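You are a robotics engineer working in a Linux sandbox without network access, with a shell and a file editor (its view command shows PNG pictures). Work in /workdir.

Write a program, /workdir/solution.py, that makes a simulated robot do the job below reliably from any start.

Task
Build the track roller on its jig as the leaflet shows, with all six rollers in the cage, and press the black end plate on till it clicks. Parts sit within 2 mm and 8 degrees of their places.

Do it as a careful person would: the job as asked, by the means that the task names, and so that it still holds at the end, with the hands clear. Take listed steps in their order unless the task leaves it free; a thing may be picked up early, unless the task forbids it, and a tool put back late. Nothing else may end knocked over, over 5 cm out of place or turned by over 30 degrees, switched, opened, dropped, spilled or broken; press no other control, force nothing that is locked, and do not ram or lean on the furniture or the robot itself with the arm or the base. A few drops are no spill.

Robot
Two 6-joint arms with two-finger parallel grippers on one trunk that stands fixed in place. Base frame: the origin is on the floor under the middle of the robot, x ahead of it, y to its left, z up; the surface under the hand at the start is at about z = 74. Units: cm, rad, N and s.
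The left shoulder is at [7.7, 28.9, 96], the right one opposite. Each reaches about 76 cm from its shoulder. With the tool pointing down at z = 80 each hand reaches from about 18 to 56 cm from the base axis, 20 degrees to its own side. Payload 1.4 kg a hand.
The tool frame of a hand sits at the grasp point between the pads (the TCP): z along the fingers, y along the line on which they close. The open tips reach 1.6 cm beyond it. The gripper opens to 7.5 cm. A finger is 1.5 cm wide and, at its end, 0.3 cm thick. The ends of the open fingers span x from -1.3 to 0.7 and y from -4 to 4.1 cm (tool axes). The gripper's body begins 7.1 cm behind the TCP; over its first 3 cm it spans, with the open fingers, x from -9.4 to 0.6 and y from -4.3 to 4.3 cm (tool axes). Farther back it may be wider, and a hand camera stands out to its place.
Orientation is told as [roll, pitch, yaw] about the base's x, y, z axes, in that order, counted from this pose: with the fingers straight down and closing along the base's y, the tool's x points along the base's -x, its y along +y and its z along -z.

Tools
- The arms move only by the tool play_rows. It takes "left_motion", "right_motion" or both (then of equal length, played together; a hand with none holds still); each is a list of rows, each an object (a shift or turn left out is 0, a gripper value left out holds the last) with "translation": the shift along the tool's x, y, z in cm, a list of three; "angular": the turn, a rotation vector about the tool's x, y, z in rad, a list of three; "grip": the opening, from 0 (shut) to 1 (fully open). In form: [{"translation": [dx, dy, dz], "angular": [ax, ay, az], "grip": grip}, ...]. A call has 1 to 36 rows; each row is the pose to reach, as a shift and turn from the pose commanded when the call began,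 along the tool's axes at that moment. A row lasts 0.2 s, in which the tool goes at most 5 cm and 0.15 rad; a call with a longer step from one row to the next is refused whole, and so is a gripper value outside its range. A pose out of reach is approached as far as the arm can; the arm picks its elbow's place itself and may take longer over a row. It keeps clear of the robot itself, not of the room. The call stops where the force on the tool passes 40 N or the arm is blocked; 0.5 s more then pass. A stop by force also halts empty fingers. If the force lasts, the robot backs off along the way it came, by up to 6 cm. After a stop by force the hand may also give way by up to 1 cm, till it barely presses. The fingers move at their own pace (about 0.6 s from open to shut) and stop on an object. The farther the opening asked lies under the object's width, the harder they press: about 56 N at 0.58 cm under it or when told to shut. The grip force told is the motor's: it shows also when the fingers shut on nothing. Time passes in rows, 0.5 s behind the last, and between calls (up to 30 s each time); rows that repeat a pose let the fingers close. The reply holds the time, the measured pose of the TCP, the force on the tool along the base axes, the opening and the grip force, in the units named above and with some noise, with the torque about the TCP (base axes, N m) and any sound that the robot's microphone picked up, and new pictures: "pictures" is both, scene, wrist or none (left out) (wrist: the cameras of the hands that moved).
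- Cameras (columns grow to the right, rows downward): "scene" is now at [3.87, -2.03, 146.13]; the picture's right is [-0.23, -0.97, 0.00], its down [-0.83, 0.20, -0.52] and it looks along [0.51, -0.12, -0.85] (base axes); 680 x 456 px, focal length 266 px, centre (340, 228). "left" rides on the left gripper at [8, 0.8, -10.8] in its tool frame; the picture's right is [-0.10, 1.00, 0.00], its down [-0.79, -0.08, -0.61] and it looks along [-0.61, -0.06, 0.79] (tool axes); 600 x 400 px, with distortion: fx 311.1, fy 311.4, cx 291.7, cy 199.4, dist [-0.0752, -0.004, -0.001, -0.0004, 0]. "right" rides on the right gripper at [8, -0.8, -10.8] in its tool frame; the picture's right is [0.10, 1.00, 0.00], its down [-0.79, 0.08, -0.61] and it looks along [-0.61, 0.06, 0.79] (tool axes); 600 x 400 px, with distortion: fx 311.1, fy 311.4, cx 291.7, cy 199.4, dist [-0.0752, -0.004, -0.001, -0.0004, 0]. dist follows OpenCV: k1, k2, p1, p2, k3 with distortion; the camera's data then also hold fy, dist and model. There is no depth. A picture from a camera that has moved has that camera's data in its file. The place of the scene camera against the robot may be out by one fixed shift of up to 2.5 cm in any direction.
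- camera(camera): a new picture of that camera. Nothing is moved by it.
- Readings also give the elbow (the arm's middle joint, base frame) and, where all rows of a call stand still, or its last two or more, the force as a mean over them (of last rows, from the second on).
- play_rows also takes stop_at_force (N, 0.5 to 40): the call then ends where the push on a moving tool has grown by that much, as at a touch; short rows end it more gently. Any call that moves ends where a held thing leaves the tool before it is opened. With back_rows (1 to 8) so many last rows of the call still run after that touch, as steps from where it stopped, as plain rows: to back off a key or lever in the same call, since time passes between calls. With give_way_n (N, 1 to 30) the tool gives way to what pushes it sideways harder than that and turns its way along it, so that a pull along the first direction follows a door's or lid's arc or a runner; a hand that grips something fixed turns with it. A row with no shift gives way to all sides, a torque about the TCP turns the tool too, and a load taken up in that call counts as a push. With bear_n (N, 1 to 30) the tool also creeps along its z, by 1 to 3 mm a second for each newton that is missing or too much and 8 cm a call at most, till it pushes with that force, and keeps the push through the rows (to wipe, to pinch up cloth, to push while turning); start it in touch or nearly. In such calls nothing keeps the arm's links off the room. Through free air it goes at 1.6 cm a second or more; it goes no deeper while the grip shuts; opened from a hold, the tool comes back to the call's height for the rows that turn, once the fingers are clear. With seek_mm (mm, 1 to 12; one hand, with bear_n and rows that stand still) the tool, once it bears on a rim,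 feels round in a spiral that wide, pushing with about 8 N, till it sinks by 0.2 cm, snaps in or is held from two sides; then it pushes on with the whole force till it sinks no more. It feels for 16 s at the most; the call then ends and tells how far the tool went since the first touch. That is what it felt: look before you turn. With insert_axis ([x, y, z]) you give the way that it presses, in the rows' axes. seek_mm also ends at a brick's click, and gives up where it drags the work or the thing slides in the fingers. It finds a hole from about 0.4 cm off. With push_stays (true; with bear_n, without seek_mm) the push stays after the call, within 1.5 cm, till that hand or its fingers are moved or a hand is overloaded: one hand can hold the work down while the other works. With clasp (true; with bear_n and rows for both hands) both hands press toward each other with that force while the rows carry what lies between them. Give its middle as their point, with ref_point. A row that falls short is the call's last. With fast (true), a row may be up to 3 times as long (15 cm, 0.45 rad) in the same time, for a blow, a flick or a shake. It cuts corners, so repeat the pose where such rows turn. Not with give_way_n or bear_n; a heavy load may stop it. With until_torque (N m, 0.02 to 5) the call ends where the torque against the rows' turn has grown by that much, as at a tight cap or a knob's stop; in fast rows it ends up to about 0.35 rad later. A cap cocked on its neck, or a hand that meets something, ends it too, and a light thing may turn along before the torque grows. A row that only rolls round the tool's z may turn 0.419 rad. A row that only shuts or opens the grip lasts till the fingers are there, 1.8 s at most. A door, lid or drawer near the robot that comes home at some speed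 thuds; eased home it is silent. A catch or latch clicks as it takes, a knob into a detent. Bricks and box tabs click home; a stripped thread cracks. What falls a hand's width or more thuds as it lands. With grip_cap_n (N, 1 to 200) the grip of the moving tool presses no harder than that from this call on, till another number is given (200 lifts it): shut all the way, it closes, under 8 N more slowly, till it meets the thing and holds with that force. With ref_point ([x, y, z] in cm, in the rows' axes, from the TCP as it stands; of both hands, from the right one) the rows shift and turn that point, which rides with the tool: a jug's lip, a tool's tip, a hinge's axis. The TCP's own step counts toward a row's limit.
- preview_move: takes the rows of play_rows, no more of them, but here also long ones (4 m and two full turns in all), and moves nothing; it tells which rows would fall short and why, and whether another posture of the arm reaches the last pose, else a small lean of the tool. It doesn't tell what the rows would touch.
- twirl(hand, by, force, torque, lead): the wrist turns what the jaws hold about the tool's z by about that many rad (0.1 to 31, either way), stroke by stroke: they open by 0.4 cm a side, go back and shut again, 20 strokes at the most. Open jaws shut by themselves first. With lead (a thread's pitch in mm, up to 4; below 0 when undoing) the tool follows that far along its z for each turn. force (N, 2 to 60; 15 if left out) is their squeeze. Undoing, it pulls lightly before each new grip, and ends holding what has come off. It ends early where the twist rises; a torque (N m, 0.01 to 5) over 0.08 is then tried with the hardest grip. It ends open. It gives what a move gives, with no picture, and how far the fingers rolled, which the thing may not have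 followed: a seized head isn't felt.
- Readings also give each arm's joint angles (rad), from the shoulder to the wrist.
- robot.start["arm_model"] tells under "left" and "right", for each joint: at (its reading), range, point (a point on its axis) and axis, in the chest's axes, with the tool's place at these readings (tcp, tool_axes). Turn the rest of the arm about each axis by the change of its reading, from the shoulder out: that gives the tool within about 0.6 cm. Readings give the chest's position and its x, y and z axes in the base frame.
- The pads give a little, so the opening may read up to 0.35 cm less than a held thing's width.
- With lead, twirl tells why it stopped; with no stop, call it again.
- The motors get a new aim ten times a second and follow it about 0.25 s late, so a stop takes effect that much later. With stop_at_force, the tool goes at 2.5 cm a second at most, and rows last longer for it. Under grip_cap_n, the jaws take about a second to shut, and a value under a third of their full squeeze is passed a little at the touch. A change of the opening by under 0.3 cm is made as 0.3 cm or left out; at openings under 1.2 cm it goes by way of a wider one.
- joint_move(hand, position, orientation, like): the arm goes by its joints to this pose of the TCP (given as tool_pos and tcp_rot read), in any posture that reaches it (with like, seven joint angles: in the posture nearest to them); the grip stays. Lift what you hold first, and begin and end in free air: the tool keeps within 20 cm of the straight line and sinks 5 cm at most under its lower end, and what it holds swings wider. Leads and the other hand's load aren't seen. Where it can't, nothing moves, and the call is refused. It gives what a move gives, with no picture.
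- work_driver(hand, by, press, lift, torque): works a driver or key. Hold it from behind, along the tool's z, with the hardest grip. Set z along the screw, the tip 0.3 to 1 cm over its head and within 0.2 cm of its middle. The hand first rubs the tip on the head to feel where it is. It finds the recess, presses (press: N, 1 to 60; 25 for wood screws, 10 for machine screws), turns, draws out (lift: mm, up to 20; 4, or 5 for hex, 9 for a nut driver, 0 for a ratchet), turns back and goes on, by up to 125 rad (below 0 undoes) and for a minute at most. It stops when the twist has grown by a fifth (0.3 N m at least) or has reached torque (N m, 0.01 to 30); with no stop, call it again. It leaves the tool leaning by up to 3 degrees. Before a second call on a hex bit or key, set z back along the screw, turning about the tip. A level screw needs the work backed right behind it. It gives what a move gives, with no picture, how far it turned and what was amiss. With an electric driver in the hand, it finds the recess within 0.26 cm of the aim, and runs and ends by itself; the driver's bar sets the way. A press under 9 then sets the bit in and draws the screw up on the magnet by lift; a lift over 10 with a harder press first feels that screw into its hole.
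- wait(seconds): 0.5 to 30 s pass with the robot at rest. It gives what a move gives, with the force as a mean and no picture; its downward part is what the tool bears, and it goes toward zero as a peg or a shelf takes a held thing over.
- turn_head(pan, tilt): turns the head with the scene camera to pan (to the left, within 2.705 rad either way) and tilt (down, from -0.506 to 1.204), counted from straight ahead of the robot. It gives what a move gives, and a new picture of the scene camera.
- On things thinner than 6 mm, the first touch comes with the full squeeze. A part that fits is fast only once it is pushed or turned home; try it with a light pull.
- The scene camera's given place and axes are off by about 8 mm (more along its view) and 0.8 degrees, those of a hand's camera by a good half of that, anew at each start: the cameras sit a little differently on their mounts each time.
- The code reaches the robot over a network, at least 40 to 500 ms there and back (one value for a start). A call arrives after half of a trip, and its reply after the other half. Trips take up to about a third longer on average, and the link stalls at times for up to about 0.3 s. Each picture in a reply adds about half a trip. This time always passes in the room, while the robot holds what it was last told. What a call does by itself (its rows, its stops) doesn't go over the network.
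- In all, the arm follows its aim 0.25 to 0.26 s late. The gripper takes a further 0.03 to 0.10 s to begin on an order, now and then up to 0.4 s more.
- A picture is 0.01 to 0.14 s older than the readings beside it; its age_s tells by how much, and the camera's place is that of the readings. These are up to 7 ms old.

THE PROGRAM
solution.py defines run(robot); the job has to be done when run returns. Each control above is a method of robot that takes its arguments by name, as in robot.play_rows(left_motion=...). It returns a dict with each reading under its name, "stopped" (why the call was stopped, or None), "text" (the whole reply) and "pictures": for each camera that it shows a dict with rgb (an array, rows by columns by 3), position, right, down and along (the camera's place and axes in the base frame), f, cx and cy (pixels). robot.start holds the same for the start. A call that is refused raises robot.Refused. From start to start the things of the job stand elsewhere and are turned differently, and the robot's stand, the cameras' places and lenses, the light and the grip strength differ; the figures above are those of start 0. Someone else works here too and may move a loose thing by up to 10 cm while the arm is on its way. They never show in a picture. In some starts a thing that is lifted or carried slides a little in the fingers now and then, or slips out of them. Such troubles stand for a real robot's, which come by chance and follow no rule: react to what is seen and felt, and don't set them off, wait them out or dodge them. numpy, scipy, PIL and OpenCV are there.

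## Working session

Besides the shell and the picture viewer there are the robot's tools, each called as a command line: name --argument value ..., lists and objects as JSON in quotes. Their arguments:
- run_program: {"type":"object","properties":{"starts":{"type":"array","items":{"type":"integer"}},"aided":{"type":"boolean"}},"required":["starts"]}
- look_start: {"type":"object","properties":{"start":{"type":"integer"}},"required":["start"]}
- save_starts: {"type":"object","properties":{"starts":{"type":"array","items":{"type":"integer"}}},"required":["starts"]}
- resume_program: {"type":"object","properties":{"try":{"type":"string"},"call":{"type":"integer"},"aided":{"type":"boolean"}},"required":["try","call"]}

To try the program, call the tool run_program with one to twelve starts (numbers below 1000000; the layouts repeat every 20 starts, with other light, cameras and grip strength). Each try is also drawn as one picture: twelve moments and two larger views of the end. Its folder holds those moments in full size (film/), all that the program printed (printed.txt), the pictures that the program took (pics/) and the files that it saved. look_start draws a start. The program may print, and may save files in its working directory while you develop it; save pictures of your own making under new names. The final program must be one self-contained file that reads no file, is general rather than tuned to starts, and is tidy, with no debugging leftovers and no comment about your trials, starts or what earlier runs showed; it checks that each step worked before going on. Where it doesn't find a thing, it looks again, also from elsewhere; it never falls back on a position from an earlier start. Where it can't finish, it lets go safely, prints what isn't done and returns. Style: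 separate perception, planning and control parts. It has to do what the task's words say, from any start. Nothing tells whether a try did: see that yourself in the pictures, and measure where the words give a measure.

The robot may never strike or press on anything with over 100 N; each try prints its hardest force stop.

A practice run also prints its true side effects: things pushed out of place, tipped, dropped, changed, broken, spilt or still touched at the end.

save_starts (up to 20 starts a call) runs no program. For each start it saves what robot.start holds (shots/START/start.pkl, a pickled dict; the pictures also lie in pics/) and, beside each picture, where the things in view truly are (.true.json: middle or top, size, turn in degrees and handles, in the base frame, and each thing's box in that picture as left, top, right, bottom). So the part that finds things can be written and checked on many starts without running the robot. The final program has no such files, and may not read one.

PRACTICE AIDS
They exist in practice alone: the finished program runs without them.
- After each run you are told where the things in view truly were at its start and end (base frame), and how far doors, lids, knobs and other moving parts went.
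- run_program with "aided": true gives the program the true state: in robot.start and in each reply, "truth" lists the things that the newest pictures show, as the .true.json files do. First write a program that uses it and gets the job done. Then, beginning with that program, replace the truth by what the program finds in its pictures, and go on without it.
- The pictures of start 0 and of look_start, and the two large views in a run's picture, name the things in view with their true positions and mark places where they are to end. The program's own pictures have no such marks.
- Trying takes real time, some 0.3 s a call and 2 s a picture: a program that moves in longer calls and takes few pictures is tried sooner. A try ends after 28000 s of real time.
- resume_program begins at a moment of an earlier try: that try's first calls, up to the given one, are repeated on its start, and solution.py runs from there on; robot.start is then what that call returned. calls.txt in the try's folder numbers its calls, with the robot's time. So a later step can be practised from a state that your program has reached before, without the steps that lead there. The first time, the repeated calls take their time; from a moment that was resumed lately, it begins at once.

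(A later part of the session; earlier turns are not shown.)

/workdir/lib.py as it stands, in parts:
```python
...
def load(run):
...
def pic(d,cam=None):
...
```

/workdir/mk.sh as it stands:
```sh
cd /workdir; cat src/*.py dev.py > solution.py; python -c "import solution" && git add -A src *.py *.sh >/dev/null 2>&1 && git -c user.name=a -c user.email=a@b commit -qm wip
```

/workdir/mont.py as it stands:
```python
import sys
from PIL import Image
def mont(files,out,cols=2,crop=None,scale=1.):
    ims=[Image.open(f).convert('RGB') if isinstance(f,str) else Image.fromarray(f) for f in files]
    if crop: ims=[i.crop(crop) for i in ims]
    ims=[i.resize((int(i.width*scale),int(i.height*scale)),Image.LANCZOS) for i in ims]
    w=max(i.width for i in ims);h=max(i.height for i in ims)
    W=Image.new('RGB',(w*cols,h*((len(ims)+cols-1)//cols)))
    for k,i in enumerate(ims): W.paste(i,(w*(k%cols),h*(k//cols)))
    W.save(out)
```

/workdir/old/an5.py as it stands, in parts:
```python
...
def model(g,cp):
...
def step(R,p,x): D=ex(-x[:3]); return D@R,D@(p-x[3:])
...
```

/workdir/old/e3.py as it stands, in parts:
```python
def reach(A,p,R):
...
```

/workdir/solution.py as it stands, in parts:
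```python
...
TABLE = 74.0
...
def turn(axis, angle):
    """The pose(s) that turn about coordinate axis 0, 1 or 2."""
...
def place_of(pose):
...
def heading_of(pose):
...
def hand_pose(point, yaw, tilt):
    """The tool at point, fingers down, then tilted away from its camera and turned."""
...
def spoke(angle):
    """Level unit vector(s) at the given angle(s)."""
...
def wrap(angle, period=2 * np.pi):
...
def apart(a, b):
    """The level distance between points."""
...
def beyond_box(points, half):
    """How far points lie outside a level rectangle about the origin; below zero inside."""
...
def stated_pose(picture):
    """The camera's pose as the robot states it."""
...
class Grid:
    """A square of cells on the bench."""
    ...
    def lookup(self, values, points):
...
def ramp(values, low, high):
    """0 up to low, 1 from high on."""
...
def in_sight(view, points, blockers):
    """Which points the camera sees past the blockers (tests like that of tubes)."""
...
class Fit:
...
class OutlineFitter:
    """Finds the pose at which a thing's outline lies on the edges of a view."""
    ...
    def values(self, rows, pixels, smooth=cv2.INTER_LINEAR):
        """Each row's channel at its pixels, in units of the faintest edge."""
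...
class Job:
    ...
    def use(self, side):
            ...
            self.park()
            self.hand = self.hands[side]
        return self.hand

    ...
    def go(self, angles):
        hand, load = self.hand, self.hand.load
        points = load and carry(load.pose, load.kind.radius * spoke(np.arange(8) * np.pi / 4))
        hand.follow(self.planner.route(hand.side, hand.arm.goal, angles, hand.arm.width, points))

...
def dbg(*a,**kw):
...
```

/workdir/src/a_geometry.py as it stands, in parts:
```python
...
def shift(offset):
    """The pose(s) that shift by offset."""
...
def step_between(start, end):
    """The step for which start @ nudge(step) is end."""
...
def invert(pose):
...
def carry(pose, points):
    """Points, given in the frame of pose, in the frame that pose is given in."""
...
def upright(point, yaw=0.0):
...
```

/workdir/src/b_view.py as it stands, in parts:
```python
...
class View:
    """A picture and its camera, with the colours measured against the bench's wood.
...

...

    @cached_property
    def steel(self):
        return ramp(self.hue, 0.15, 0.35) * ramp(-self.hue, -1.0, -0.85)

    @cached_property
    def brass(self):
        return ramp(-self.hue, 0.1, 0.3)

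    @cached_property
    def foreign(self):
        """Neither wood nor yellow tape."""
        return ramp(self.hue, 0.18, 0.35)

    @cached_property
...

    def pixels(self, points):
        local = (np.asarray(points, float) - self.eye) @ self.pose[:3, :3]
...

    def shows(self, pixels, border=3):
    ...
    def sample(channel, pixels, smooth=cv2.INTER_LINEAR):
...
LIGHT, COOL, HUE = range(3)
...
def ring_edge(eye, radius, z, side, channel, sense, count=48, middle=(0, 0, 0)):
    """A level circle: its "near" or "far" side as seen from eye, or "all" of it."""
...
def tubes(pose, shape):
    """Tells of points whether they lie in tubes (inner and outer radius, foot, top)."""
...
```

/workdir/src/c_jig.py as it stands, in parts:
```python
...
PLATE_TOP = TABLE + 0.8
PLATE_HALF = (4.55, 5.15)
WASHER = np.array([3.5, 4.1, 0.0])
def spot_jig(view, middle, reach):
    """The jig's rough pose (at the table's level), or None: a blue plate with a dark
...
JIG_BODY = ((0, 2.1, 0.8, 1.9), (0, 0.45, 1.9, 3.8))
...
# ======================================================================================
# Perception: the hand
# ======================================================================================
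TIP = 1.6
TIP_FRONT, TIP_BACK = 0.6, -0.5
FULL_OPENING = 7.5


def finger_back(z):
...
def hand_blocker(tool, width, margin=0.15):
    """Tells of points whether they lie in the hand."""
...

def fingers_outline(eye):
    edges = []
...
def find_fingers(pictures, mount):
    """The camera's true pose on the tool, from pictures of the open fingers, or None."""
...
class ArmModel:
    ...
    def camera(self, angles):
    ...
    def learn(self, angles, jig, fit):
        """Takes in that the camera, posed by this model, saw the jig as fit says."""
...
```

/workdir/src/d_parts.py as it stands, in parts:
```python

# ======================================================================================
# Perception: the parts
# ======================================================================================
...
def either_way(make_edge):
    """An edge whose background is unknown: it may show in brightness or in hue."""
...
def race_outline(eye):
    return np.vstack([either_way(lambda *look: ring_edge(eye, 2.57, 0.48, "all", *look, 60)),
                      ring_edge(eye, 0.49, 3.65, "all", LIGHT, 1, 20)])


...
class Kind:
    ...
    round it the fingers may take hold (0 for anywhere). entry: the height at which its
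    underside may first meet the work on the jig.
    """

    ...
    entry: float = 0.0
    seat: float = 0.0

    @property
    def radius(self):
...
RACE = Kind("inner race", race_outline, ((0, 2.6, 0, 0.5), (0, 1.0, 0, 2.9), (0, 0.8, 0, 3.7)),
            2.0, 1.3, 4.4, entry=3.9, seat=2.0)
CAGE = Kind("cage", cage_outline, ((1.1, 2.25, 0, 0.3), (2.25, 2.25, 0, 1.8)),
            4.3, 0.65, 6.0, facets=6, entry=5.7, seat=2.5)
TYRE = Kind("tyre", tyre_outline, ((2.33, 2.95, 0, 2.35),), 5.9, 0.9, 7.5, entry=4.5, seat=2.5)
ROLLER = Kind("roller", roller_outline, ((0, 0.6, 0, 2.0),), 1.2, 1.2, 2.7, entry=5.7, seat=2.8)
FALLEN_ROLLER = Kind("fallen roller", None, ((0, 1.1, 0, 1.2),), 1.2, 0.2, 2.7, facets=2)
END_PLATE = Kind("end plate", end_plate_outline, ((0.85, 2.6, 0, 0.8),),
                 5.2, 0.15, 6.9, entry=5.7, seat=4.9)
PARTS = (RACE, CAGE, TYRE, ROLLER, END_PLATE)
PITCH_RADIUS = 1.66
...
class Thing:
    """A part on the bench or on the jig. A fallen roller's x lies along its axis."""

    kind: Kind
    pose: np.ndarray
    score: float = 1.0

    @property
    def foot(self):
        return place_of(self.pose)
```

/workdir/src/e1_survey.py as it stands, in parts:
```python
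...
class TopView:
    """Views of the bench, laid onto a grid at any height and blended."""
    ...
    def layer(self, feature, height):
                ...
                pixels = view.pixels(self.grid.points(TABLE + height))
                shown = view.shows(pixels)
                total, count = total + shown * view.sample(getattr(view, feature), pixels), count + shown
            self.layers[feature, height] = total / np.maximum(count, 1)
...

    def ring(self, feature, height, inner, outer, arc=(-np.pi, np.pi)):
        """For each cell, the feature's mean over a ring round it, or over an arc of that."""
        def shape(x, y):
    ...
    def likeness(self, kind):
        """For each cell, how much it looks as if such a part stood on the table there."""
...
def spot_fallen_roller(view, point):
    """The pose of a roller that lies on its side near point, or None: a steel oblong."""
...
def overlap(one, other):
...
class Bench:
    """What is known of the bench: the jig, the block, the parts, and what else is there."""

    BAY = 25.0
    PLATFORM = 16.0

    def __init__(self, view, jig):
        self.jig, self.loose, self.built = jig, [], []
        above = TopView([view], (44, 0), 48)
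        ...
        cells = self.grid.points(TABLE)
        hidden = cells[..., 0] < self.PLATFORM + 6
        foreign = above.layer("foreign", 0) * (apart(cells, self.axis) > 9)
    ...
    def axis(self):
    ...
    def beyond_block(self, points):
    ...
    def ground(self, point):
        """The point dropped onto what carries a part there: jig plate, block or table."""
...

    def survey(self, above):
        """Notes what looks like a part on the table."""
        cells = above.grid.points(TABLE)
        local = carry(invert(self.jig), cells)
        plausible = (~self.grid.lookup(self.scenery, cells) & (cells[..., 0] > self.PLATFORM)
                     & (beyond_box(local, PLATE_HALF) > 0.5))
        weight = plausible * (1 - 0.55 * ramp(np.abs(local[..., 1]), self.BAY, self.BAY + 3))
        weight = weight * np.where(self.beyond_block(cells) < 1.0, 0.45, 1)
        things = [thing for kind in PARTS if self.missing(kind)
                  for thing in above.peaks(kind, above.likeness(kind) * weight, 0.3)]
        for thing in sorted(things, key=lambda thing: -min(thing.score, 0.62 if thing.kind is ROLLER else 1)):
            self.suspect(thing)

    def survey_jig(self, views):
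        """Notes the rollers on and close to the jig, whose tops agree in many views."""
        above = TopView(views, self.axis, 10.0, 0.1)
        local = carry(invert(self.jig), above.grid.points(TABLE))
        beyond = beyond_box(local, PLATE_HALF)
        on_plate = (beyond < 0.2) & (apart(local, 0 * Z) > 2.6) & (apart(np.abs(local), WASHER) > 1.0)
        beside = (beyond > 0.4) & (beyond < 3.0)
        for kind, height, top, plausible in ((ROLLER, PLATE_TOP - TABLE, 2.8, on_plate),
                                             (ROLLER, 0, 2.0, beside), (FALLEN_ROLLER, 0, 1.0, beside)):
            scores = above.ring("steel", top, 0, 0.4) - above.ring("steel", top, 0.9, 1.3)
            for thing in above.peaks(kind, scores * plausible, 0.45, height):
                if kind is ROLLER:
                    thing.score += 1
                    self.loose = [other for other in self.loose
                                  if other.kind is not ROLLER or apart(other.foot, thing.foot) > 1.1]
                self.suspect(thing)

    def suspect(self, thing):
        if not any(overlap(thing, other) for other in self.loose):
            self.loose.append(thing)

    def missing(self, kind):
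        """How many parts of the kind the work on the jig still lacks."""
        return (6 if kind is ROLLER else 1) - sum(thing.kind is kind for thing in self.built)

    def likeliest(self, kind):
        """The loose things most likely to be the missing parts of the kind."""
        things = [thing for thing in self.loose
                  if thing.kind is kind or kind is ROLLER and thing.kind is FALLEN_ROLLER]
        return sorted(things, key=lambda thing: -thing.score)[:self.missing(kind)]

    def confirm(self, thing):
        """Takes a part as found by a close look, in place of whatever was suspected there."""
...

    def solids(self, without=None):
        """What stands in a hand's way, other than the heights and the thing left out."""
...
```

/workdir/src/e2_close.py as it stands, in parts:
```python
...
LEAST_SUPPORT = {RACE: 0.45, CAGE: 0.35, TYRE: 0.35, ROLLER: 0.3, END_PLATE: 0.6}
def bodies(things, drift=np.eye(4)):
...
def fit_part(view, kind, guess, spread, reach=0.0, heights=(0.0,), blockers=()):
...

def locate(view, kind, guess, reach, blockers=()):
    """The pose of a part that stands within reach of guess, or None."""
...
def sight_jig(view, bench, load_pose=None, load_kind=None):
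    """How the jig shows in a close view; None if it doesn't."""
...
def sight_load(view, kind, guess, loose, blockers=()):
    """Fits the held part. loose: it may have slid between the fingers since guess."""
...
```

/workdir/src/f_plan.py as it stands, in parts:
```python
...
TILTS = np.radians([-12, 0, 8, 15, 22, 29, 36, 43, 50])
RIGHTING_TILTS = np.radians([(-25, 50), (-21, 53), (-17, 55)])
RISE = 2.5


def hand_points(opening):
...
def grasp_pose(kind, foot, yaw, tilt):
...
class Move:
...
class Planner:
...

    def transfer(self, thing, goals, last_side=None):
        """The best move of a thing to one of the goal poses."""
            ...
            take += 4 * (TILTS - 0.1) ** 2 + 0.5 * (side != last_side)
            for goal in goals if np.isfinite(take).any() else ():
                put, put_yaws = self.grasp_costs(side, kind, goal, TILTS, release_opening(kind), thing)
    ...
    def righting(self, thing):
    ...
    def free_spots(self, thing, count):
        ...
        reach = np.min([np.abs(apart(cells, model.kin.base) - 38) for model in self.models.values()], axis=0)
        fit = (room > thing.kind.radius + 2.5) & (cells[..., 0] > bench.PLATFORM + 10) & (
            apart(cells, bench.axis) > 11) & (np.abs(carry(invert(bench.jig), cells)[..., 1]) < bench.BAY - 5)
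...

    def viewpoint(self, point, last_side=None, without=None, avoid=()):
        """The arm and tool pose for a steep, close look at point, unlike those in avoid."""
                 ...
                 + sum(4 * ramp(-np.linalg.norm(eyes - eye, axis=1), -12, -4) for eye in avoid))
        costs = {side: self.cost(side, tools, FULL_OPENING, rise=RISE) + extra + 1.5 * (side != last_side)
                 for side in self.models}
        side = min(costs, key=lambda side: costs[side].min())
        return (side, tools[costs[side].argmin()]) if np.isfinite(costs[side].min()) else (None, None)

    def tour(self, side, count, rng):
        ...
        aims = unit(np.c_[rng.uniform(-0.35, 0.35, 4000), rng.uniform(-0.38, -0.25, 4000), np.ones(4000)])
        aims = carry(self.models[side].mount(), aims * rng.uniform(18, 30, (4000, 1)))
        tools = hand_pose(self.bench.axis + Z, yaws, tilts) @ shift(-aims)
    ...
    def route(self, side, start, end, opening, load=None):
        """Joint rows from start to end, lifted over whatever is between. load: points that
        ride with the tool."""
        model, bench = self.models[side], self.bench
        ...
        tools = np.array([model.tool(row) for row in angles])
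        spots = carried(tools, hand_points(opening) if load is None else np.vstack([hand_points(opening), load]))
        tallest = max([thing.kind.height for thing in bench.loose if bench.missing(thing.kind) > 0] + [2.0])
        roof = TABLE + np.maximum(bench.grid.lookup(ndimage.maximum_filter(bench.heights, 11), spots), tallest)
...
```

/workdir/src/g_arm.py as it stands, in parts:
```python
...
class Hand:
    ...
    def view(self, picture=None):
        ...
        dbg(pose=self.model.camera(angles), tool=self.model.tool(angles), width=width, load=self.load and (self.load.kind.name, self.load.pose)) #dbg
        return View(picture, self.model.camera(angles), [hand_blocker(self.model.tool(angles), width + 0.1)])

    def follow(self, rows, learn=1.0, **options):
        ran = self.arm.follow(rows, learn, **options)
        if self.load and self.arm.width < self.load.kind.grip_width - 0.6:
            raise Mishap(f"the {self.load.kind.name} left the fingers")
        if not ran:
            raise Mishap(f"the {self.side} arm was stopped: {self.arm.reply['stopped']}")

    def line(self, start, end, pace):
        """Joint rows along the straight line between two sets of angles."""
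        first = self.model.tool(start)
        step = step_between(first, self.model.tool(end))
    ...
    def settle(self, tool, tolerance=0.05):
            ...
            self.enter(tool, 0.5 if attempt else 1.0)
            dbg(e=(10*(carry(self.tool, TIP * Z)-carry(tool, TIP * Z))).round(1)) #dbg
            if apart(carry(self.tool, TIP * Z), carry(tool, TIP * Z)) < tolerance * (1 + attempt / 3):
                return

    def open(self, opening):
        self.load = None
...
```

View /workdir/a.png

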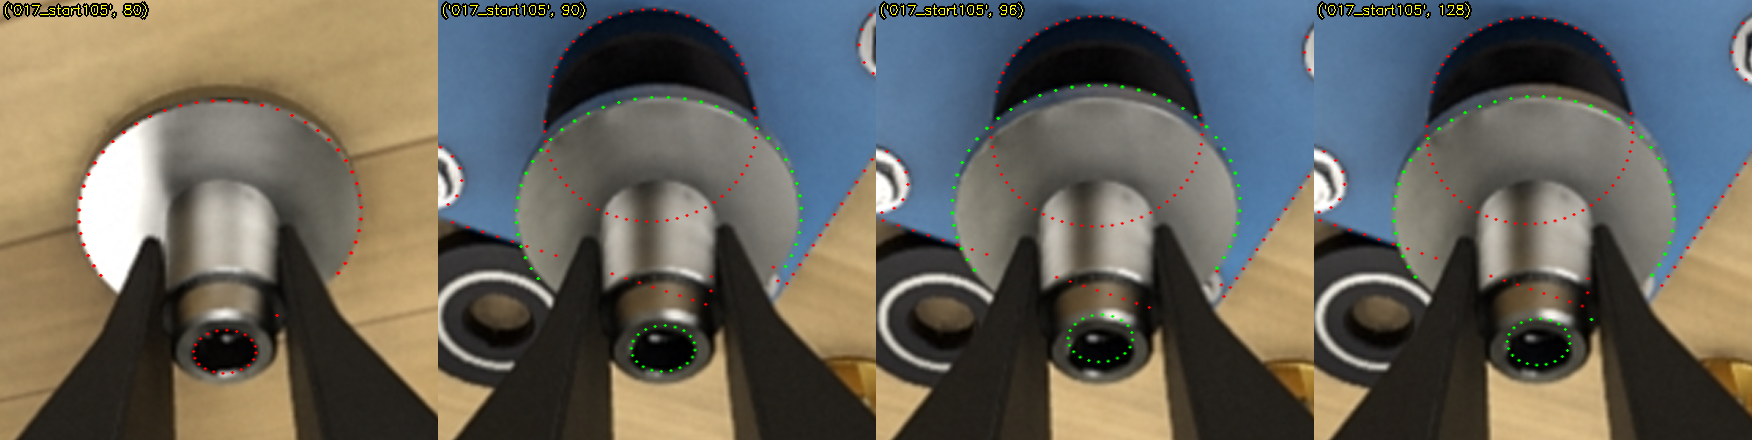

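```bash
cd /workdir && python - <<'E'
import re
def sub(f,a,b,cnt=1):
    s=open(f).read(); assert a in s,(f,a); open(f,'w').write(s.replace(a,b,cnt))
# view: mask of pixels the hand covers
sub('src/b_view.py','''    def pixels(self, points):''','''    @cached_property
    def unblocked(self):
        """1 at the pixels that no blocker close to the camera covers."""
        spots = np.stack(np.meshgrid(*(np.arange(2, size, 4) for size in self.size)), -1)
        rays = np.dstack([(spots - self.centre) / self.focal, np.ones(spots.shape[:2])])
        points = carry(self.pose, rays[..., None, :] * np.arange(5, 15, 0.25)[:, None])
        covered = np.zeros(spots.shape[:2], bool)
        for contains in self.blockers:
            covered |= contains(points).any(-1)
        clear = ~ndimage.binary_dilation(covered, iterations=2)
        return cv2.resize(clear.astype(np.float32), tuple(self.size.tolist()))

    def pixels(self, points):''')
sub('src/e1_survey.py','''                shown = view.shows(pixels)
''','''                shown = view.shows(pixels) * view.sample(view.unblocked, pixels)
''')
sub('src/d_parts.py','''    return np.vstack([either_way(lambda *look: ring_edge(eye, 2.57, 0.48, "all", *look, 60)),
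                      ring_edge(eye, 0.49, 3.65, "all", LIGHT, 1, 20)])''','''    return np.vstack([either_way(lambda *look: ring_edge(eye, 2.57, 0.48, "all", *look, 60)),
                      ring_edge(eye, 2.58, 0.02, "near", LIGHT, 0, 40),
                      ring_edge(eye, 0.49, 3.65, "all", LIGHT, 1, 40)])''')
E
cat > t19.py <<'E'
from lib import *
L=load('017'); D={d['n']:d for d in L}
jig,_,_=pickle.load(open('S17.pkl','rb'))
class B: pass
b=B(); b.jig=jig
def V(n):
    d=D[n]; return d,View(pic(d),d['pose'],[hand_blocker(d['tool'],d['width']+.1)])
d,v=V(80); held=invert(d['tool'])@d['fits'][0][1]
for n in (80,84,90,96,100,104,110,113,116,122,128):
    d,v=V(n); f=sight_load(v,RACE,d['tool']@held,True); print(n,round(f.support,2),(step_between(d['tool']@held,f.pose)*[10,10,10,57,57,57]).round(1))
race=Thing(RACE,jig@shift(2*Z)); cage=Thing(CAGE,jig@upright(2.5*Z,np.pi/6)); tyre=Thing(TYRE,jig@shift(2.5*Z))
for n,t,built in [(133,race,[]),(165,cage,[race])]+[(n,tyre,[race,cage]) for n in (193,211,215,227,241,260,270,275,292,299,304,331,334,339,363,366,387,393)]:
    d,v=V(n); b.built=built+[t]; ld=d['load'] and d['tool']@d['load'][1]
    j=sight_jig(v,b,ld,ROLLER if d['load'] else None)
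    if j is None: print(n,'nojig'); continue
    v.pose=jig@invert(j.pose)@v.pose
    bl=bodies(built)+([tubes(ld,ROLLER.body)] if d['load'] else [])
    o=[]
    for sp in ([.15,.15,.15,.03,.03,.1 if t is cage else 1e-4],[.1,.1,.01,.002,.002,.1 if t is cage else 1e-4]):
        f=fit_part(v,t.kind,t.pose,sp,0.25,blockers=bl); o+=[round(f.support,2),(step_between(t.pose,f.pose)*[10,10,10,57,57,57]).round(1)]
    print(n,t.kind.name,'%.2f'%j.support,round(f.seen,2),*o)
t0=time.time(); d,v=V(397); m=v.unblocked; print(time.time()-t0)
mont([(pic(d)['rgb']*(0.4+0.6*m[...,None])+90*(1-m[...,None])*[1,0,0]).astype(np.uint8)],'a.png',1)
E
python t19.py
```

```text
80 0.86 [-0.2  0.   0.1 -0.2  0.1  0. ]
84 0.76 [-0.7  0.2  0.8 -0.  -0.3  0. ]
90 0.77 [-0.7  0.2  0.7 -0.  -0.2  0. ]
96 0.78 [-0.7  0.2  0.7  0.  -0.1 -0. ]
100 0.79 [-0.7  0.2  0.7  0.  -0.2 -0. ]
104 0.78 [-0.8  0.2  0.7  0.1 -0.1 -0. ]
110 0.78 [-0.8  0.2  0.8  0.  -0.2 -0. ]
113 0.78 [-0.8  0.2  0.7  0.  -0.1  0. ]
116 0.76 [-0.8  0.2  0.8  0.1 -0.1 -0. ]
122 0.75 [-0.8  0.1  0.6 -0.  -0.   0. ]
128 0.77 [-0.9  0.2  0.8  0.1 -0.3  0. ]
133 inner race 0.86 0.93 0.77 [-0.5 -0.   1.  -0.5 -0.4 -0. ] 0.66 [-0.1  0.4  0.  -0.1 -0.   0. ]
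165 cage 0.82 0.83 0.52 [-0.1 -0.3  1.5 -1.6 -0.5 -0.7] 0.43 [ 0.7 -0.1  0.  -0.  -0.  -0.3]
193 tyre 0.87 1.0 0.6 [ 0.2  0.1 -0.1 -1.8  0.6  0. ] 0.53 [ 0.4  0.7 -0.  -0.   0.  -0. ]
211 tyre 0.87 0.86 0.66 [ 1.1 -0.5 -0.2 -1.1  0.4 -0. ] 0.67 [ 1.3  0.1 -0.  -0.   0.   0. ]
215 tyre 0.87 0.8 0.56 [ 1.2  0.1 -0.9  0.5 -0.5  0. ] 0.57 [-0.1 -0.8 -0.   0.   0.   0. ]
227 tyre 0.86 0.79 0.75 [ 1.5  0.3 -1.1 -0.5  1.5 -0. ] 0.72 [ 1.7  0.1 -0.  -0.   0.   0. ]
241 tyre 0.88 0.84 0.53 [ 1.4  0.2 -1.2  0.4 -0.7  0. ] 0.56 [-0.1 -0.6 -0.  -0.  -0.   0. ]
260 tyre 0.89 0.79 0.57 [ 0.5  0.5  0.7 -0.7  0.2 -0. ] 0.59 [ 1.2 -0.  -0.   0.   0.   0. ]
270 tyre 0.89 0.77 0.63 [ 1.5 -0.2 -0.3  0.  -0.2  0. ] 0.64 [ 1.3 -0.1 -0.   0.   0.   0. ]
275 tyre 0.89 0.78 0.64 [ 0.7  0.3  0.2 -0.9  0.  -0. ] 0.65 [ 0.8  0.5  0.  -0.   0.   0. ]
292 tyre 0.94 0.79 0.65 [ 0.5  0.6 -0.2  0.3  1.9  0. ] 0.58 [ 1.1  0.8 -0.  -0.   0.   0. ]
299 tyre 0.95 0.74 0.66 [ 0.8  2.1  1.  -0.2 -0.1 -0. ] 0.69 [ 0.9  1.5 -0.  -0.  -0.  -0. ]
304 tyre 0.96 0.75 0.72 [0.4 1.3 0.6 1.  1.5 0. ] 0.66 [ 1.   0.8 -0.   0.   0.   0. ]
331 tyre 0.86 1.0 0.6 [0.4 0.7 0.8 0.5 0.9 0. ] 0.58 [ 1.1  0.3  0.  -0.   0.  -0. ]
334 tyre 0.86 0.93 0.56 [ 0.1  0.6  1.   0.   1.2 -0. ] 0.53 [ 1.1 -0.1 -0.   0.   0.  -0. ]
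339 tyre 0.86 0.94 0.61 [ 0.3  1.4  1.5  0.7  0.7 -0. ] 0.55 [ 1.3  0.2 -0.   0.   0.  -0. ]
363 tyre 0.81 1.0 0.69 [ 1.5  0.7 -1.2 -0.3  1.1 -0. ] 0.59 [ 1.6  0.3 -0.1 -0.1  0.   0. ]
366 tyre 0.85 1.0 0.65 [ 1.6  0.9 -1.  -0.2  1.   0. ] 0.53 [ 1.3  0.  -0.  -0.   0.   0. ]
387 tyre 0.84 0.99 0.61 [ 1.8  1.2 -1.   0.   0.8  0. ] 0.51 [ 1.5  0.3 -0.   0.   0.  -0. ]
393 tyre 0.78 1.0 0.73 [ 1.8  1.  -1.   0.1  1.  -0. ] 0.61 [ 1.9  0.5 -0.1 -0.   0.1  0. ]
0.08706402778625488
```

View /workdir/a.png

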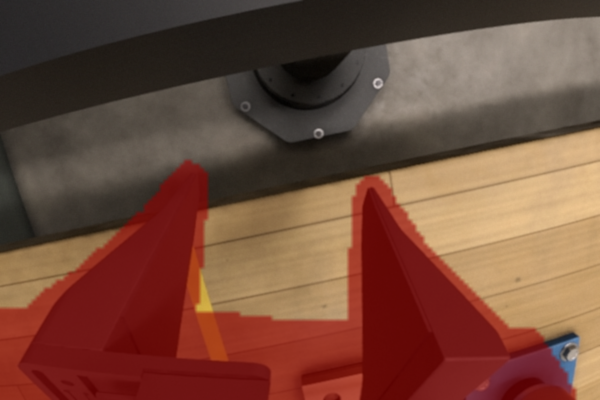

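```bash
cd /workdir && python - <<'E'
def sub(f,a,b,cnt=1):
    s=open(f).read(); assert a in s,(f,a); open(f,'w').write(s.replace(a,b,cnt))
def between(f,a,b,new):
    s=open(f).read(); i=s.index(a); j=s.index(b,i) if b else len(s); open(f,'w').write(s[:i]+new+s[j:])
f='src/d_parts.py'
sub(f,'ring_edge(eye, 2.57, 0.48','ring_edge(eye, 2.585, 0.48'); sub(f,'ring_edge(eye, 2.58, 0.02, "near", LIGHT, 0, 40)','ring_edge(eye, 2.59, 0.02, "near", LIGHT, 0, 40)')
sub(f,'''underside may first meet the work on the jig.
''','''underside may first meet the work on the jig. fall: from how high it is let go there.
''')
sub(f,'''    seat: float = 0.0
''','''    seat: float = 0.0
    fall: float = -0.1
''')
sub(f,'entry=5.7, seat=2.8)','entry=4.9, seat=2.8, fall=1.05)')
sub(f,'''    """A part on the bench or on the jig. A fallen roller's x lies along its axis."""

    kind: Kind
    pose: np.ndarray
    score: float = 1.0

    @property
    def foot(self):
        return place_of(self.pose)''','''    """A part on the bench or on the jig. A fallen roller's x lies along its axis.

    score: how much it looks like such a part. sure: it has been seen from close by.
    """

    kind: Kind
    pose: np.ndarray
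    score: float = 1.0
    sure: bool = False

    @property
    def foot(self):
        return place_of(self.pose)

    @property
    def part(self):
        """The kind of part it is, however it lies."""
        return ROLLER if self.kind is FALLEN_ROLLER else self.kind

    @property
    def claim(self):
        """Its claim to its spot. Bits of the larger parts may look like rollers."""
        return 2.0 if self.sure else min(self.score, 0.62 if self.part is ROLLER else 1.0)''')
f='src/c_jig.py'
sub(f,'''def fingers_outline(eye):''','''def in_platform(points):
    """Tells of points whether they lie in the slab that carries the arms."""
    return (points[..., 0] < PLATFORM) & (np.abs(points[..., 2] - 82.75) < 3.0)


def fingers_outline(eye):''')
sub(f,'''FULL_OPENING = 7.5
''','''FULL_OPENING = 7.5
PLATFORM = 16.0
''')
sub(f,'# Perception: the hand','# Perception: the robot itself')
f='src/e1_survey.py'
sub(f,'''    BAY = 25.0
    PLATFORM = 16.0
''','''    BAY = 25.0
''')
s=open(f).read().replace('self.PLATFORM','PLATFORM'); open(f,'w').write(s)
sub(f,'self.jig, self.loose, self.built = jig, [], []','self.jig, self.loose, self.built, self.refuted = jig, [], [], []')
sub(f,'''    def ring(self, feature, height, inner''','''    def in_plain_view(self, margin):
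        """The cells that, with a margin round them, show in one of the views."""
        shown = np.zeros(self.grid.xy.shape[:2], bool)
        for view in self.views:
            pixels = view.pixels(self.grid.points(TABLE + 1))
            shown |= view.shows(pixels) & (view.sample(view.unblocked, pixels) > 0.5)
        return ndimage.distance_transform_edt(shown) * self.grid.cell > margin

    def ring(self, feature, height, inner''')
between(f,'    def survey(self, above):','    def missing(self, kind):','''    def survey(self, above):
        """Notes what looks like a part on the table."""
        cells = above.grid.points(TABLE)
        local = carry(invert(self.jig), cells)
        plausible = (~self.grid.lookup(self.scenery, cells) & (cells[..., 0] > PLATFORM)
                     & (beyond_box(local, PLATE_HALF) > 0.5) & above.in_plain_view(1.2))
        weight = plausible * (1 - 0.55 * ramp(np.abs(local[..., 1]), self.BAY, self.BAY + 3))
        weight = weight * np.where(self.beyond_block(cells) < 1.0, 0.45, 1)
        things = [thing for kind in PARTS if self.missing(kind)
                  for thing in above.peaks(kind, above.likeness(kind) * weight, 0.3)]
        for thing in sorted(things, key=lambda thing: -thing.claim):
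            thing.score *= 0.6 ** len(self.vain_looks(thing))
            self.suspect(thing)

    def survey_jig(self, views):
        """Notes the rollers on and close to the jig, whose tops agree in many views."""
        above = TopView(views, self.axis, 10.0, 0.1)
        local = carry(invert(self.jig), above.grid.points(TABLE))
        beyond = beyond_box(local, PLATE_HALF)
        on_plate = ((beyond < 0.2) & (apart(local, 0 * Z) > (3.4 if self.built else 2.6))
                    & (apart(np.abs(local), WASHER) > 1.0))
        beside = (beyond > 0.4) & (beyond < 3.0)
        for kind, height, top, plausible in ((ROLLER, PLATE_TOP - TABLE, 2.8, on_plate),
                                             (ROLLER, 0, 2.0, beside), (FALLEN_ROLLER, 0, 1.0, beside)):
            scores = above.ring("steel", top, 0, 0.4) - above.ring("steel", top, 0.9, 1.3)
            for thing in above.peaks(kind, scores * plausible, 0.45, height):
                if kind is ROLLER:
                    thing.score, thing.sure = 1.0, True
                    self.loose = [other for other in self.loose
                                  if other.part is not ROLLER or apart(other.foot, thing.foot) > 1.1]
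                if not any(overlap(thing, other) for other in self.loose):
                    self.loose.append(thing)

    def suspect(self, thing):
        """Notes a thing, unless another has a better claim to its spot."""
        rivals = [other for other in self.loose if overlap(thing, other)]
        if all((thing.claim, thing.score) > (other.claim, other.score) for other in rivals):
            self.loose = [other for other in self.loose if other not in rivals] + [thing]

    def vain_looks(self, thing):
        """From where such a thing has been looked for at its spot, in vain."""
        return [eye for other, eye in self.refuted
                if other.part is thing.part and apart(other.foot, thing.foot) < 1.5]

''')
between(f,'        things = [thing for thing in self.loose\n','    def confirm','''        things = [thing for thing in self.loose if thing.part is kind]
        return sorted(things, key=lambda thing: -thing.score)[:self.missing(kind)]

    def seats(self, kind):
        """The poses on the jig that wait for a part of the kind."""
        if kind is not ROLLER:
            return [self.jig @ upright(kind.seat * Z, np.pi / 6)]
        cage = next(thing for thing in self.built if thing.kind is CAGE)
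        pockets = [upright(self.axis + ROLLER.seat * Z, heading_of(cage.pose) + k * np.pi / 3)
                   @ shift(PITCH_RADIUS * X) for k in range(6)]
        return [pocket for pocket in pockets if all(
            thing.kind is not ROLLER or apart(thing.foot, place_of(pocket)) > 0.8 for thing in self.built)]

''')
f='src/e2_close.py'
between(f,'def locate(',None,'''def locate(view, kind, guess, blockers=(), known=False):
    """Fits a part that stands near guess. Where its place is known, what an oblique view
    disagrees by is in part put down to the camera's height."""
    turns = np.radians([0, 15, 30, -15]) if kind is CAGE and not known else [0.0]
    spread = np.r_[(0.2, 0.2, 0.15) if known else (0.8, 0.8, 0.03), 0.003, 0.003,
                   0.1 if kind is CAGE else 1e-4]
    fit = max((fit_part(view, kind, guess @ turn(2, angle), spread, 0.8, blockers=blockers)
               for angle in turns), key=lambda fit: fit.support)
    dbg('locate', kind.name, fit.support, fit.seen, 10 * step_between(guess, fit.pose)[:3], fits=[(kind.name, fit.pose)]) #dbg
    return Fit(upright(place_of(fit.pose), heading_of(fit.pose)), fit.support, fit.seen)


def shows_part(fit, kind):
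    return fit.support > LEAST_SUPPORT[kind] and fit.seen > 0.3


def recognise(view, bench, thing, reach):
    """The part, exactly placed, if the view shows it within reach of where it was; or None."""
    kind, foot = thing.part, thing.foot
    above = TopView([view], foot, reach + 5)
    peaks = above.peaks(kind, above.likeness(kind) * (apart(above.grid.xy, foot) < reach), 0.3)
    dbg('recognise', kind.name, thing.foot, thing.score, [(p.score, p.foot - foot) for p in peaks]) #dbg
    stands_there = thing.sure and kind is ROLLER and TopView([view], foot, 0.3, 0.1).layer(
        "steel", foot[2] - TABLE + kind.height).mean() > 0.7
    if not stands_there:
        if not peaks:
            return None
        foot = bench.ground(min(peaks, key=lambda peak: apart(peak.foot, foot) - 3 * peak.score).foot)
    fallen = spot_fallen_roller(view, foot) if kind is ROLLER else None
    if fallen is not None:
        return Thing(FALLEN_ROLLER, fallen, sure=True)
    fit = locate(view, kind, upright(foot), bodies(bench.built) + [tubes(bench.jig, JIG_BODY)])
    return Thing(kind, fit.pose, sure=True) if shows_part(fit, kind) else None


def sight_jig(view, bench, blockers=()):
    """How the jig shows in a close view; None if it doesn't."""
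    fit = OutlineFitter(view, jig_outline, JIG_BODY, bodies(bench.built) + list(blockers)).fit(
        bench.jig, [0.25, 0.25, 0.2, 0.01, 0.01, 0.01], 0.5, windows=(4, 3, 2, 2))
    dbg(fits=[('jig', fit.pose)]) #dbg
    if fit.seen > 0.3: dbg('jig', fit.support, fit.seen, step_between(bench.jig, fit.pose) * [10, 10, 10, 57, 57, 57]) #dbg
    return fit if fit.support > 0.55 and fit.seen > 0.3 else None


def sight_load(view, kind, guess, loose, blockers=()):
    """Fits the held part. loose: it may have slid between the fingers since guess."""
    swing = 0.01 if kind is ROLLER else 0.03
    spread = [0.3, 0.04, 0.15, 0.006, swing, 0.02 if kind is CAGE else 1e-4] if loose else [
        0.15, 0.06, 0.02, 0.004, 0.004, 0.03 if kind is CAGE else 1e-4]
    fit = fit_part(view, kind, guess, spread, 0.25, blockers=blockers)
    dbg('load', fit.support, fit.seen, step_between(guess, fit.pose) * [10, 10, 10, 57, 57, 57], fits=[(kind.name, fit.pose)]) #dbg
    return fit


def sight_gap(view, jig, blockers):
    """How far the middle of the gap between race and tyre lies off the jig's axis."""
    seat = jig @ shift(TYRE.seat * Z)
    fit = fit_part(view, TYRE, seat, [0.1, 0.1, 0.01, 0.002, 0.002, 1e-4], 0.2, blockers=blockers)
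    dbg('gap', fit.support, 10 * (place_of(fit.pose) - place_of(seat)), fits=[('tyre', fit.pose)]) #dbg
    return 0.4 * (place_of(fit.pose) - place_of(seat)) * shows_part(fit, TYRE)


def sight_work(view, bench, kind, seats):
    """The part that a steep view, tied to the jig, shows at or over one of the seats; or None."""
    spread = [0.1, 0.1, 0.2, 0.03, 0.03, 0.1 if kind is CAGE else 1e-4]
    best, found = LEAST_SUPPORT[kind], None
    for seat in seats:
        for height in np.array([0, 0.6, 1.0]) * (kind.entry - kind.seat):
            fit = fit_part(view, kind, seat @ shift(height * Z), spread, 0.2,
                           blockers=bodies(thing for thing in bench.built if thing.kind is not ROLLER))
            top = view.pixels(carry(fit.pose, Grid((0, 0), 0.3, 0.1).points(kind.height)))
            solid = kind is not ROLLER or view.sample(view.steel, top).mean() > 0.5
            if solid: dbg('work', kind.name, height, fit.support, fit.seen, step_between(seat, fit.pose) * [10, 10, 10, 57, 57, 57]) #dbg
            worth = fit.support - 0.12 * (height > 0)
            if solid and fit.seen > 0.3 and worth > best:
                best, found = worth, Thing(kind, fit.pose, sure=True)
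    if found: dbg(fits=[(kind.name, found.pose)]) #dbg
    return found


def is_seated(thing, seats):
    """Whether a part on the jig is down on one of the seats, as near as a view can tell."""
    seat = min(seats, key=lambda seat: apart(place_of(seat), thing.foot))
    turned = thing.kind is CAGE and abs(wrap(heading_of(invert(seat) @ thing.pose), np.pi / 3)) > 0.11
    proud = thing.foot[2] - seat[2, 3] > (0.6 if thing.kind in (ROLLER, END_PLATE) else 0.4)
    return not (turned or proud or apart(place_of(seat), thing.foot) > 0.35)
''')
f='src/f_plan.py'
s=open(f).read().replace('bench.PLATFORM','PLATFORM'); open(f,'w').write(s)
between(f,'    def transfer(','            for goal in goals if','''    def mounting(self, thing, last_side=None):
        """The best move of a part onto the jig. A roller is best seen with the hand upright."""
        kind = thing.kind
        if kind is FALLEN_ROLLER:
            return Move(np.inf)
        goals = [seat @ shift(kind.fall * Z) for seat in self.bench.seats(kind)]
        dislike = np.where(TILTS < 0.55, 3 * np.tan(0.6 + np.clip(TILTS, 0, 0.55)) - 2, np.inf)
        return self.transfer(thing, goals, last_side, dislike * (kind is ROLLER) if kind is ROLLER else 0)

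    def transfer(self, thing, goals, last_side=None, dislike=0):
        """The best move of a thing to one of the goal poses. dislike: a cost for each tilt."""
        best, kind = Move(np.inf), thing.kind
        for side in self.models:
            take, take_yaws = self.grasp_costs(side, kind, thing.pose, TILTS, kind.opening, thing)
            take += 4 * (TILTS - 0.1) ** 2 + dislike + 0.5 * (side != last_side)
''')
sub(f,'dislike * (kind is ROLLER) if kind is ROLLER else 0','dislike if kind is ROLLER else 0')
sub(f,'''    def viewpoint(self''','''    def unloading(self, side, thing, tilt):
        """The best move that puts a thing, already held at that tilt, on a free spot."""
        best = Move(np.inf)
        for spot in self.free_spots(thing, 16):
            goal = upright(spot, np.arctan2(*(spot - self.models[side].kin.base)[1::-1]))
            (cost,), (yaw,) = self.grasp_costs(side, thing.kind, goal, np.array([tilt]), thing.kind.opening)
            if cost < best.cost:
                best = Move(cost, side, (yaw, tilt), (yaw, tilt), goal)
        return best

    def viewpoint(self''')
f='src/g_arm.py'
sub(f,'''        return View(picture, self.model.camera(angles), [hand_blocker(self.model.tool(angles), width + 0.1)])
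''','''        return View(picture, self.model.camera(angles),
                    [hand_blocker(self.model.tool(angles), width + 0.1), in_platform])

    @property
    def holds(self):
        return self.load is not None and self.arm.width > self.load.kind.grip_width - 0.6

    @property
    def carried(self):
        """The held part, where it now is in the room."""
        return Thing(self.load.kind, self.tool @ self.load.pose)
''')
sub(f,'if self.load and self.arm.width < self.load.kind.grip_width - 0.6:','if self.load and not self.holds:')
sub(f,'''    def open(self, opening):''','''    def bear(self, force):
        """Presses along the fingers with that force. Tells whether something clicked."""
        self.arm.play([self.arm.command] * 25, bear_n=force)
        self.arm.forget_command()
        dbg('  bear', self.arm.reply['text'], list(self.arm.reply)) #dbg
        return "click" in self.arm.reply["text"].lower()

    def open(self, opening):''')
sub(f,"            dbg(e=(10*(carry(self.tool, TIP * Z)-carry(tool, TIP * Z))).round(1)) #dbg\n","")
E
cat > src/h_job.py <<'E'

class Mover:
    """Gets the hands about. One works at a time, while the other is parked."""

    def __init__(self, hands, bench):
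        self.hands, self.bench, self.hand = hands, bench, None
        self.planner = Planner(bench, {side: hand.model for side, hand in hands.items()})

    @property
    def side(self):
        return self.hand and self.hand.side

    def use(self, side):
        if side != self.side:
            self.park()
            self.hand = self.hands[side]
        return self.hand

    def park(self):
        if self.hand:
            self.go(self.hand.rest)
            self.hand = None

    def go(self, angles):
        hand, load = self.hand, self.hand.load
        points = load and carry(load.pose, load.kind.radius * spoke(np.arange(8) * np.pi / 4))
        hand.follow(self.planner.route(hand.side, hand.arm.goal, angles, hand.arm.width, points))

    def approach(self, tool):
        """Travels to a pose and comes down into it."""
        self.go(self.hand.angles(shift(RISE * Z) @ tool))
        self.hand.enter(tool)

    def look(self):
        """A view from where the hand is. If it shows the jig, the arm's model learns from it."""
        hand = self.hand
        picture = hand.picture()
        fit = sight_jig(hand.view(picture), self.bench, bodies([hand.carried] if hand.load else []))
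        if fit and fit.seen > 0.45 and fit.support > 0.7:
            hand.model.learn(picture[1], self.bench.jig, fit)
        return hand.view(picture)

    def look_at(self, point, without=None, avoid=()):
        """A steep, close view of a point, not from the places in avoid; None if out of reach."""
        side, tool = self.planner.viewpoint(point, self.side, without, avoid)
        if side is None:
            return None
        self.use(side)
        self.go(self.hand.angles(shift(RISE * Z) @ tool))
        self.hand.open(FULL_OPENING)
        self.hand.enter(tool)
        return self.look()

# ======================================================================================
# Control: looking for things
# ======================================================================================


class Stuck(Exception):
    """The job can't go on."""


HEAD_AIMS = ((0.0, 1.1), (0.3, 1.0), (-0.3, 1.0), (0.0, 0.9))


def look_from_head(robot, aims, jig=None):
    """The first view of the head camera that shows the jig, tied to it, and the jig's pose."""
    for pan, tilt in aims:
        picture = robot.turn_head(pan=pan, tilt=tilt)["pictures"]["scene"]
        view = View(picture, stated_pose(picture))
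        seen = find_jig(view)
        if seen is not None:
            if jig is None:
                jig = upright(np.r_[place_of(seen)[:2], TABLE], wrap(heading_of(seen), np.pi))
            seen = seen @ turn(2, np.pi * np.rint((heading_of(jig) - heading_of(seen)) / np.pi))
            view.pose = jig @ invert(seen) @ view.pose
            return view, jig
    return None, jig


class Scout:
    """Finds the parts on the bench, and checks those on the jig."""

    def __init__(self, robot, mover):
        self.robot, self.mover, self.bench = robot, mover, mover.bench
        self.rng = np.random.default_rng(0)

    def tour(self, side, count):
        """Pictures of the jig from all round."""
        hand, pictures = self.mover.use(side), []
        hand.open(FULL_OPENING)
        for tool in self.mover.planner.tour(side, count, self.rng):
            self.mover.approach(tool)
            pictures.append(hand.picture())
        return pictures

    def calibrate(self, side):
        """Learns where a hand truly is from a tour round the jig. Gives the tour's views."""
        hand, jig, pictures = self.mover.hands[side], self.bench.jig, []
        for _ in range(3):
            pictures += self.tour(side, 10)
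            mount = find_fingers([picture for picture, _, _ in pictures], hand.model.bare_mount)
            if mount is not None:
                break
        else:
            raise Stuck(f"the {side} camera doesn't show its fingers")
        hand.model.bare_mount = mount
        for picture in pictures:
            fit = sight_jig_roughly(hand.view(picture), jig, anywhere=not hand.model.sights)
            if fit:
                hand.model.learn(picture[1], jig, fit)
        dbg('calibrated', side, len(hand.model.sights), np.std([step_between(jig, hand.model.camera(q) @ s) for q, s, w in hand.model.sights], 0) * [10, 10, 10, 57, 57, 57]) #dbg
        if len(hand.model.sights) < 5:
            raise Stuck(f"the {side} camera doesn't show the jig")
        return [hand.view(picture) for picture in pictures]

    def examine(self, thing):
        """Looks at a suspected part from close by. Gives the part, or None if it isn't there."""
        bench = self.bench
        view = self.mover.look_at(thing.foot + thing.kind.height * Z, thing, bench.vain_looks(thing))
        found = view and recognise(view, bench, thing, 2.0)
        bench.loose.remove(thing)
        if found:
            bench.confirm(found)
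        elif view:
            bench.refuted.append((thing, view.eye))
            bench.survey(TopView([view], thing.foot, 16))
        return found

    def survey_from_head(self, aims):
        self.mover.park()
        view, _ = look_from_head(self.robot, aims, self.bench.jig)
        if view:
            self.bench.survey(TopView([view], (44, 0), 48))

    def searches(self):
        """Searches ever more thoroughly. Yields how good a suspect is then worth a look."""
        yield 0.5
        self.survey_from_head(HEAD_AIMS)
        yield 0.35
        for point in self.mover.planner.sweep():
            view = self.mover.look_at(point)
            if view:
                self.bench.survey(TopView([view], point, 18))
                yield 0.5
        for side, hand in self.mover.hands.items():
            self.bench.survey_jig([hand.view(picture) for picture in self.tour(side, 8)])
            yield 0.45
        self.survey_from_head(HEAD_AIMS[1:])
        yield from (0.25, 0.15)

    def find(self, kind):
        """A loose part of the kind, seen from close by."""
        for least in self.searches():
            for _ in range(4):
                things = self.bench.likeliest(kind)
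                found = things and things[0].score > least and self.examine(things[0])
                if found:
                    return found
        raise Stuck(f"no {kind.name} is to be found")

    def inspections(self):
        """Steep views of the work from different sides, tied to the jig."""
        bench, eyes = self.bench, []
        for _ in range(3):
            view = self.mover.look_at(bench.axis + 5.0 * Z, avoid=eyes)
            jig = view and sight_jig(view, bench)
            if view:
                eyes.append(view.eye)
            if jig:
                view.pose = bench.jig @ invert(jig.pose) @ view.pose
                yield view

    def inspect(self, kind, seats):
        """The part that is on the jig at or over one of the seats, or None."""
        found = None
        for view in self.inspections():
            found = sight_work(view, self.bench, kind, seats) or found
            if found and is_seated(found, seats):
                break
        return found

# ======================================================================================
# Control: handling parts
# ======================================================================================


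class Handler:
    """Takes parts, puts them down, fits them on the jig and presses them home."""

    def __init__(self, mover):
        self.mover, self.bench, self.move = mover, mover.bench, None

    @property
    def hand(self):
        return self.mover.hand

    def aim_at(self, thing, tilt):
        """Brings the open fingers over a part, by sight. Gives the pose for gripping it."""
        hand, kind = self.hand, thing.kind
        above = shift((kind.height - kind.grip_height + 0.9) * Z)
        grasp = grasp_pose(kind, thing.foot, heading_of(thing.pose), tilt)
        self.mover.go(hand.angles(shift(RISE * Z) @ above @ grasp))
        hand.open(kind.opening)
        hand.enter(above @ grasp)
        for attempt in range(4):
            thing.pose = relocate(hand.view() if attempt else self.mover.look(), self.bench, thing)
            if thing.pose is None:
                thing.pose = upright(place_of(grasp @ invert(grasp_pose(kind, 0 * Z, 0.0, tilt))))
                raise Mishap(f"the {kind.name} is no longer there")
            grasp = grasp_pose(kind, thing.foot, heading_of(thing.pose), tilt)
            dbg('  off', 10 * (place_of(hand.tool) - place_of(above @ grasp))) #dbg
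            if apart(place_of(hand.tool), place_of(grasp)) < 0.1 + 0.03 * attempt:
                break
            hand.settle(above @ grasp, 0.07)
        return grasp

    def take(self, thing, move):
        """Grips a part, notes how it sits in the fingers, and lifts it."""
        hand, kind, (yaw, tilt) = self.mover.use(move.side), thing.kind, move.take
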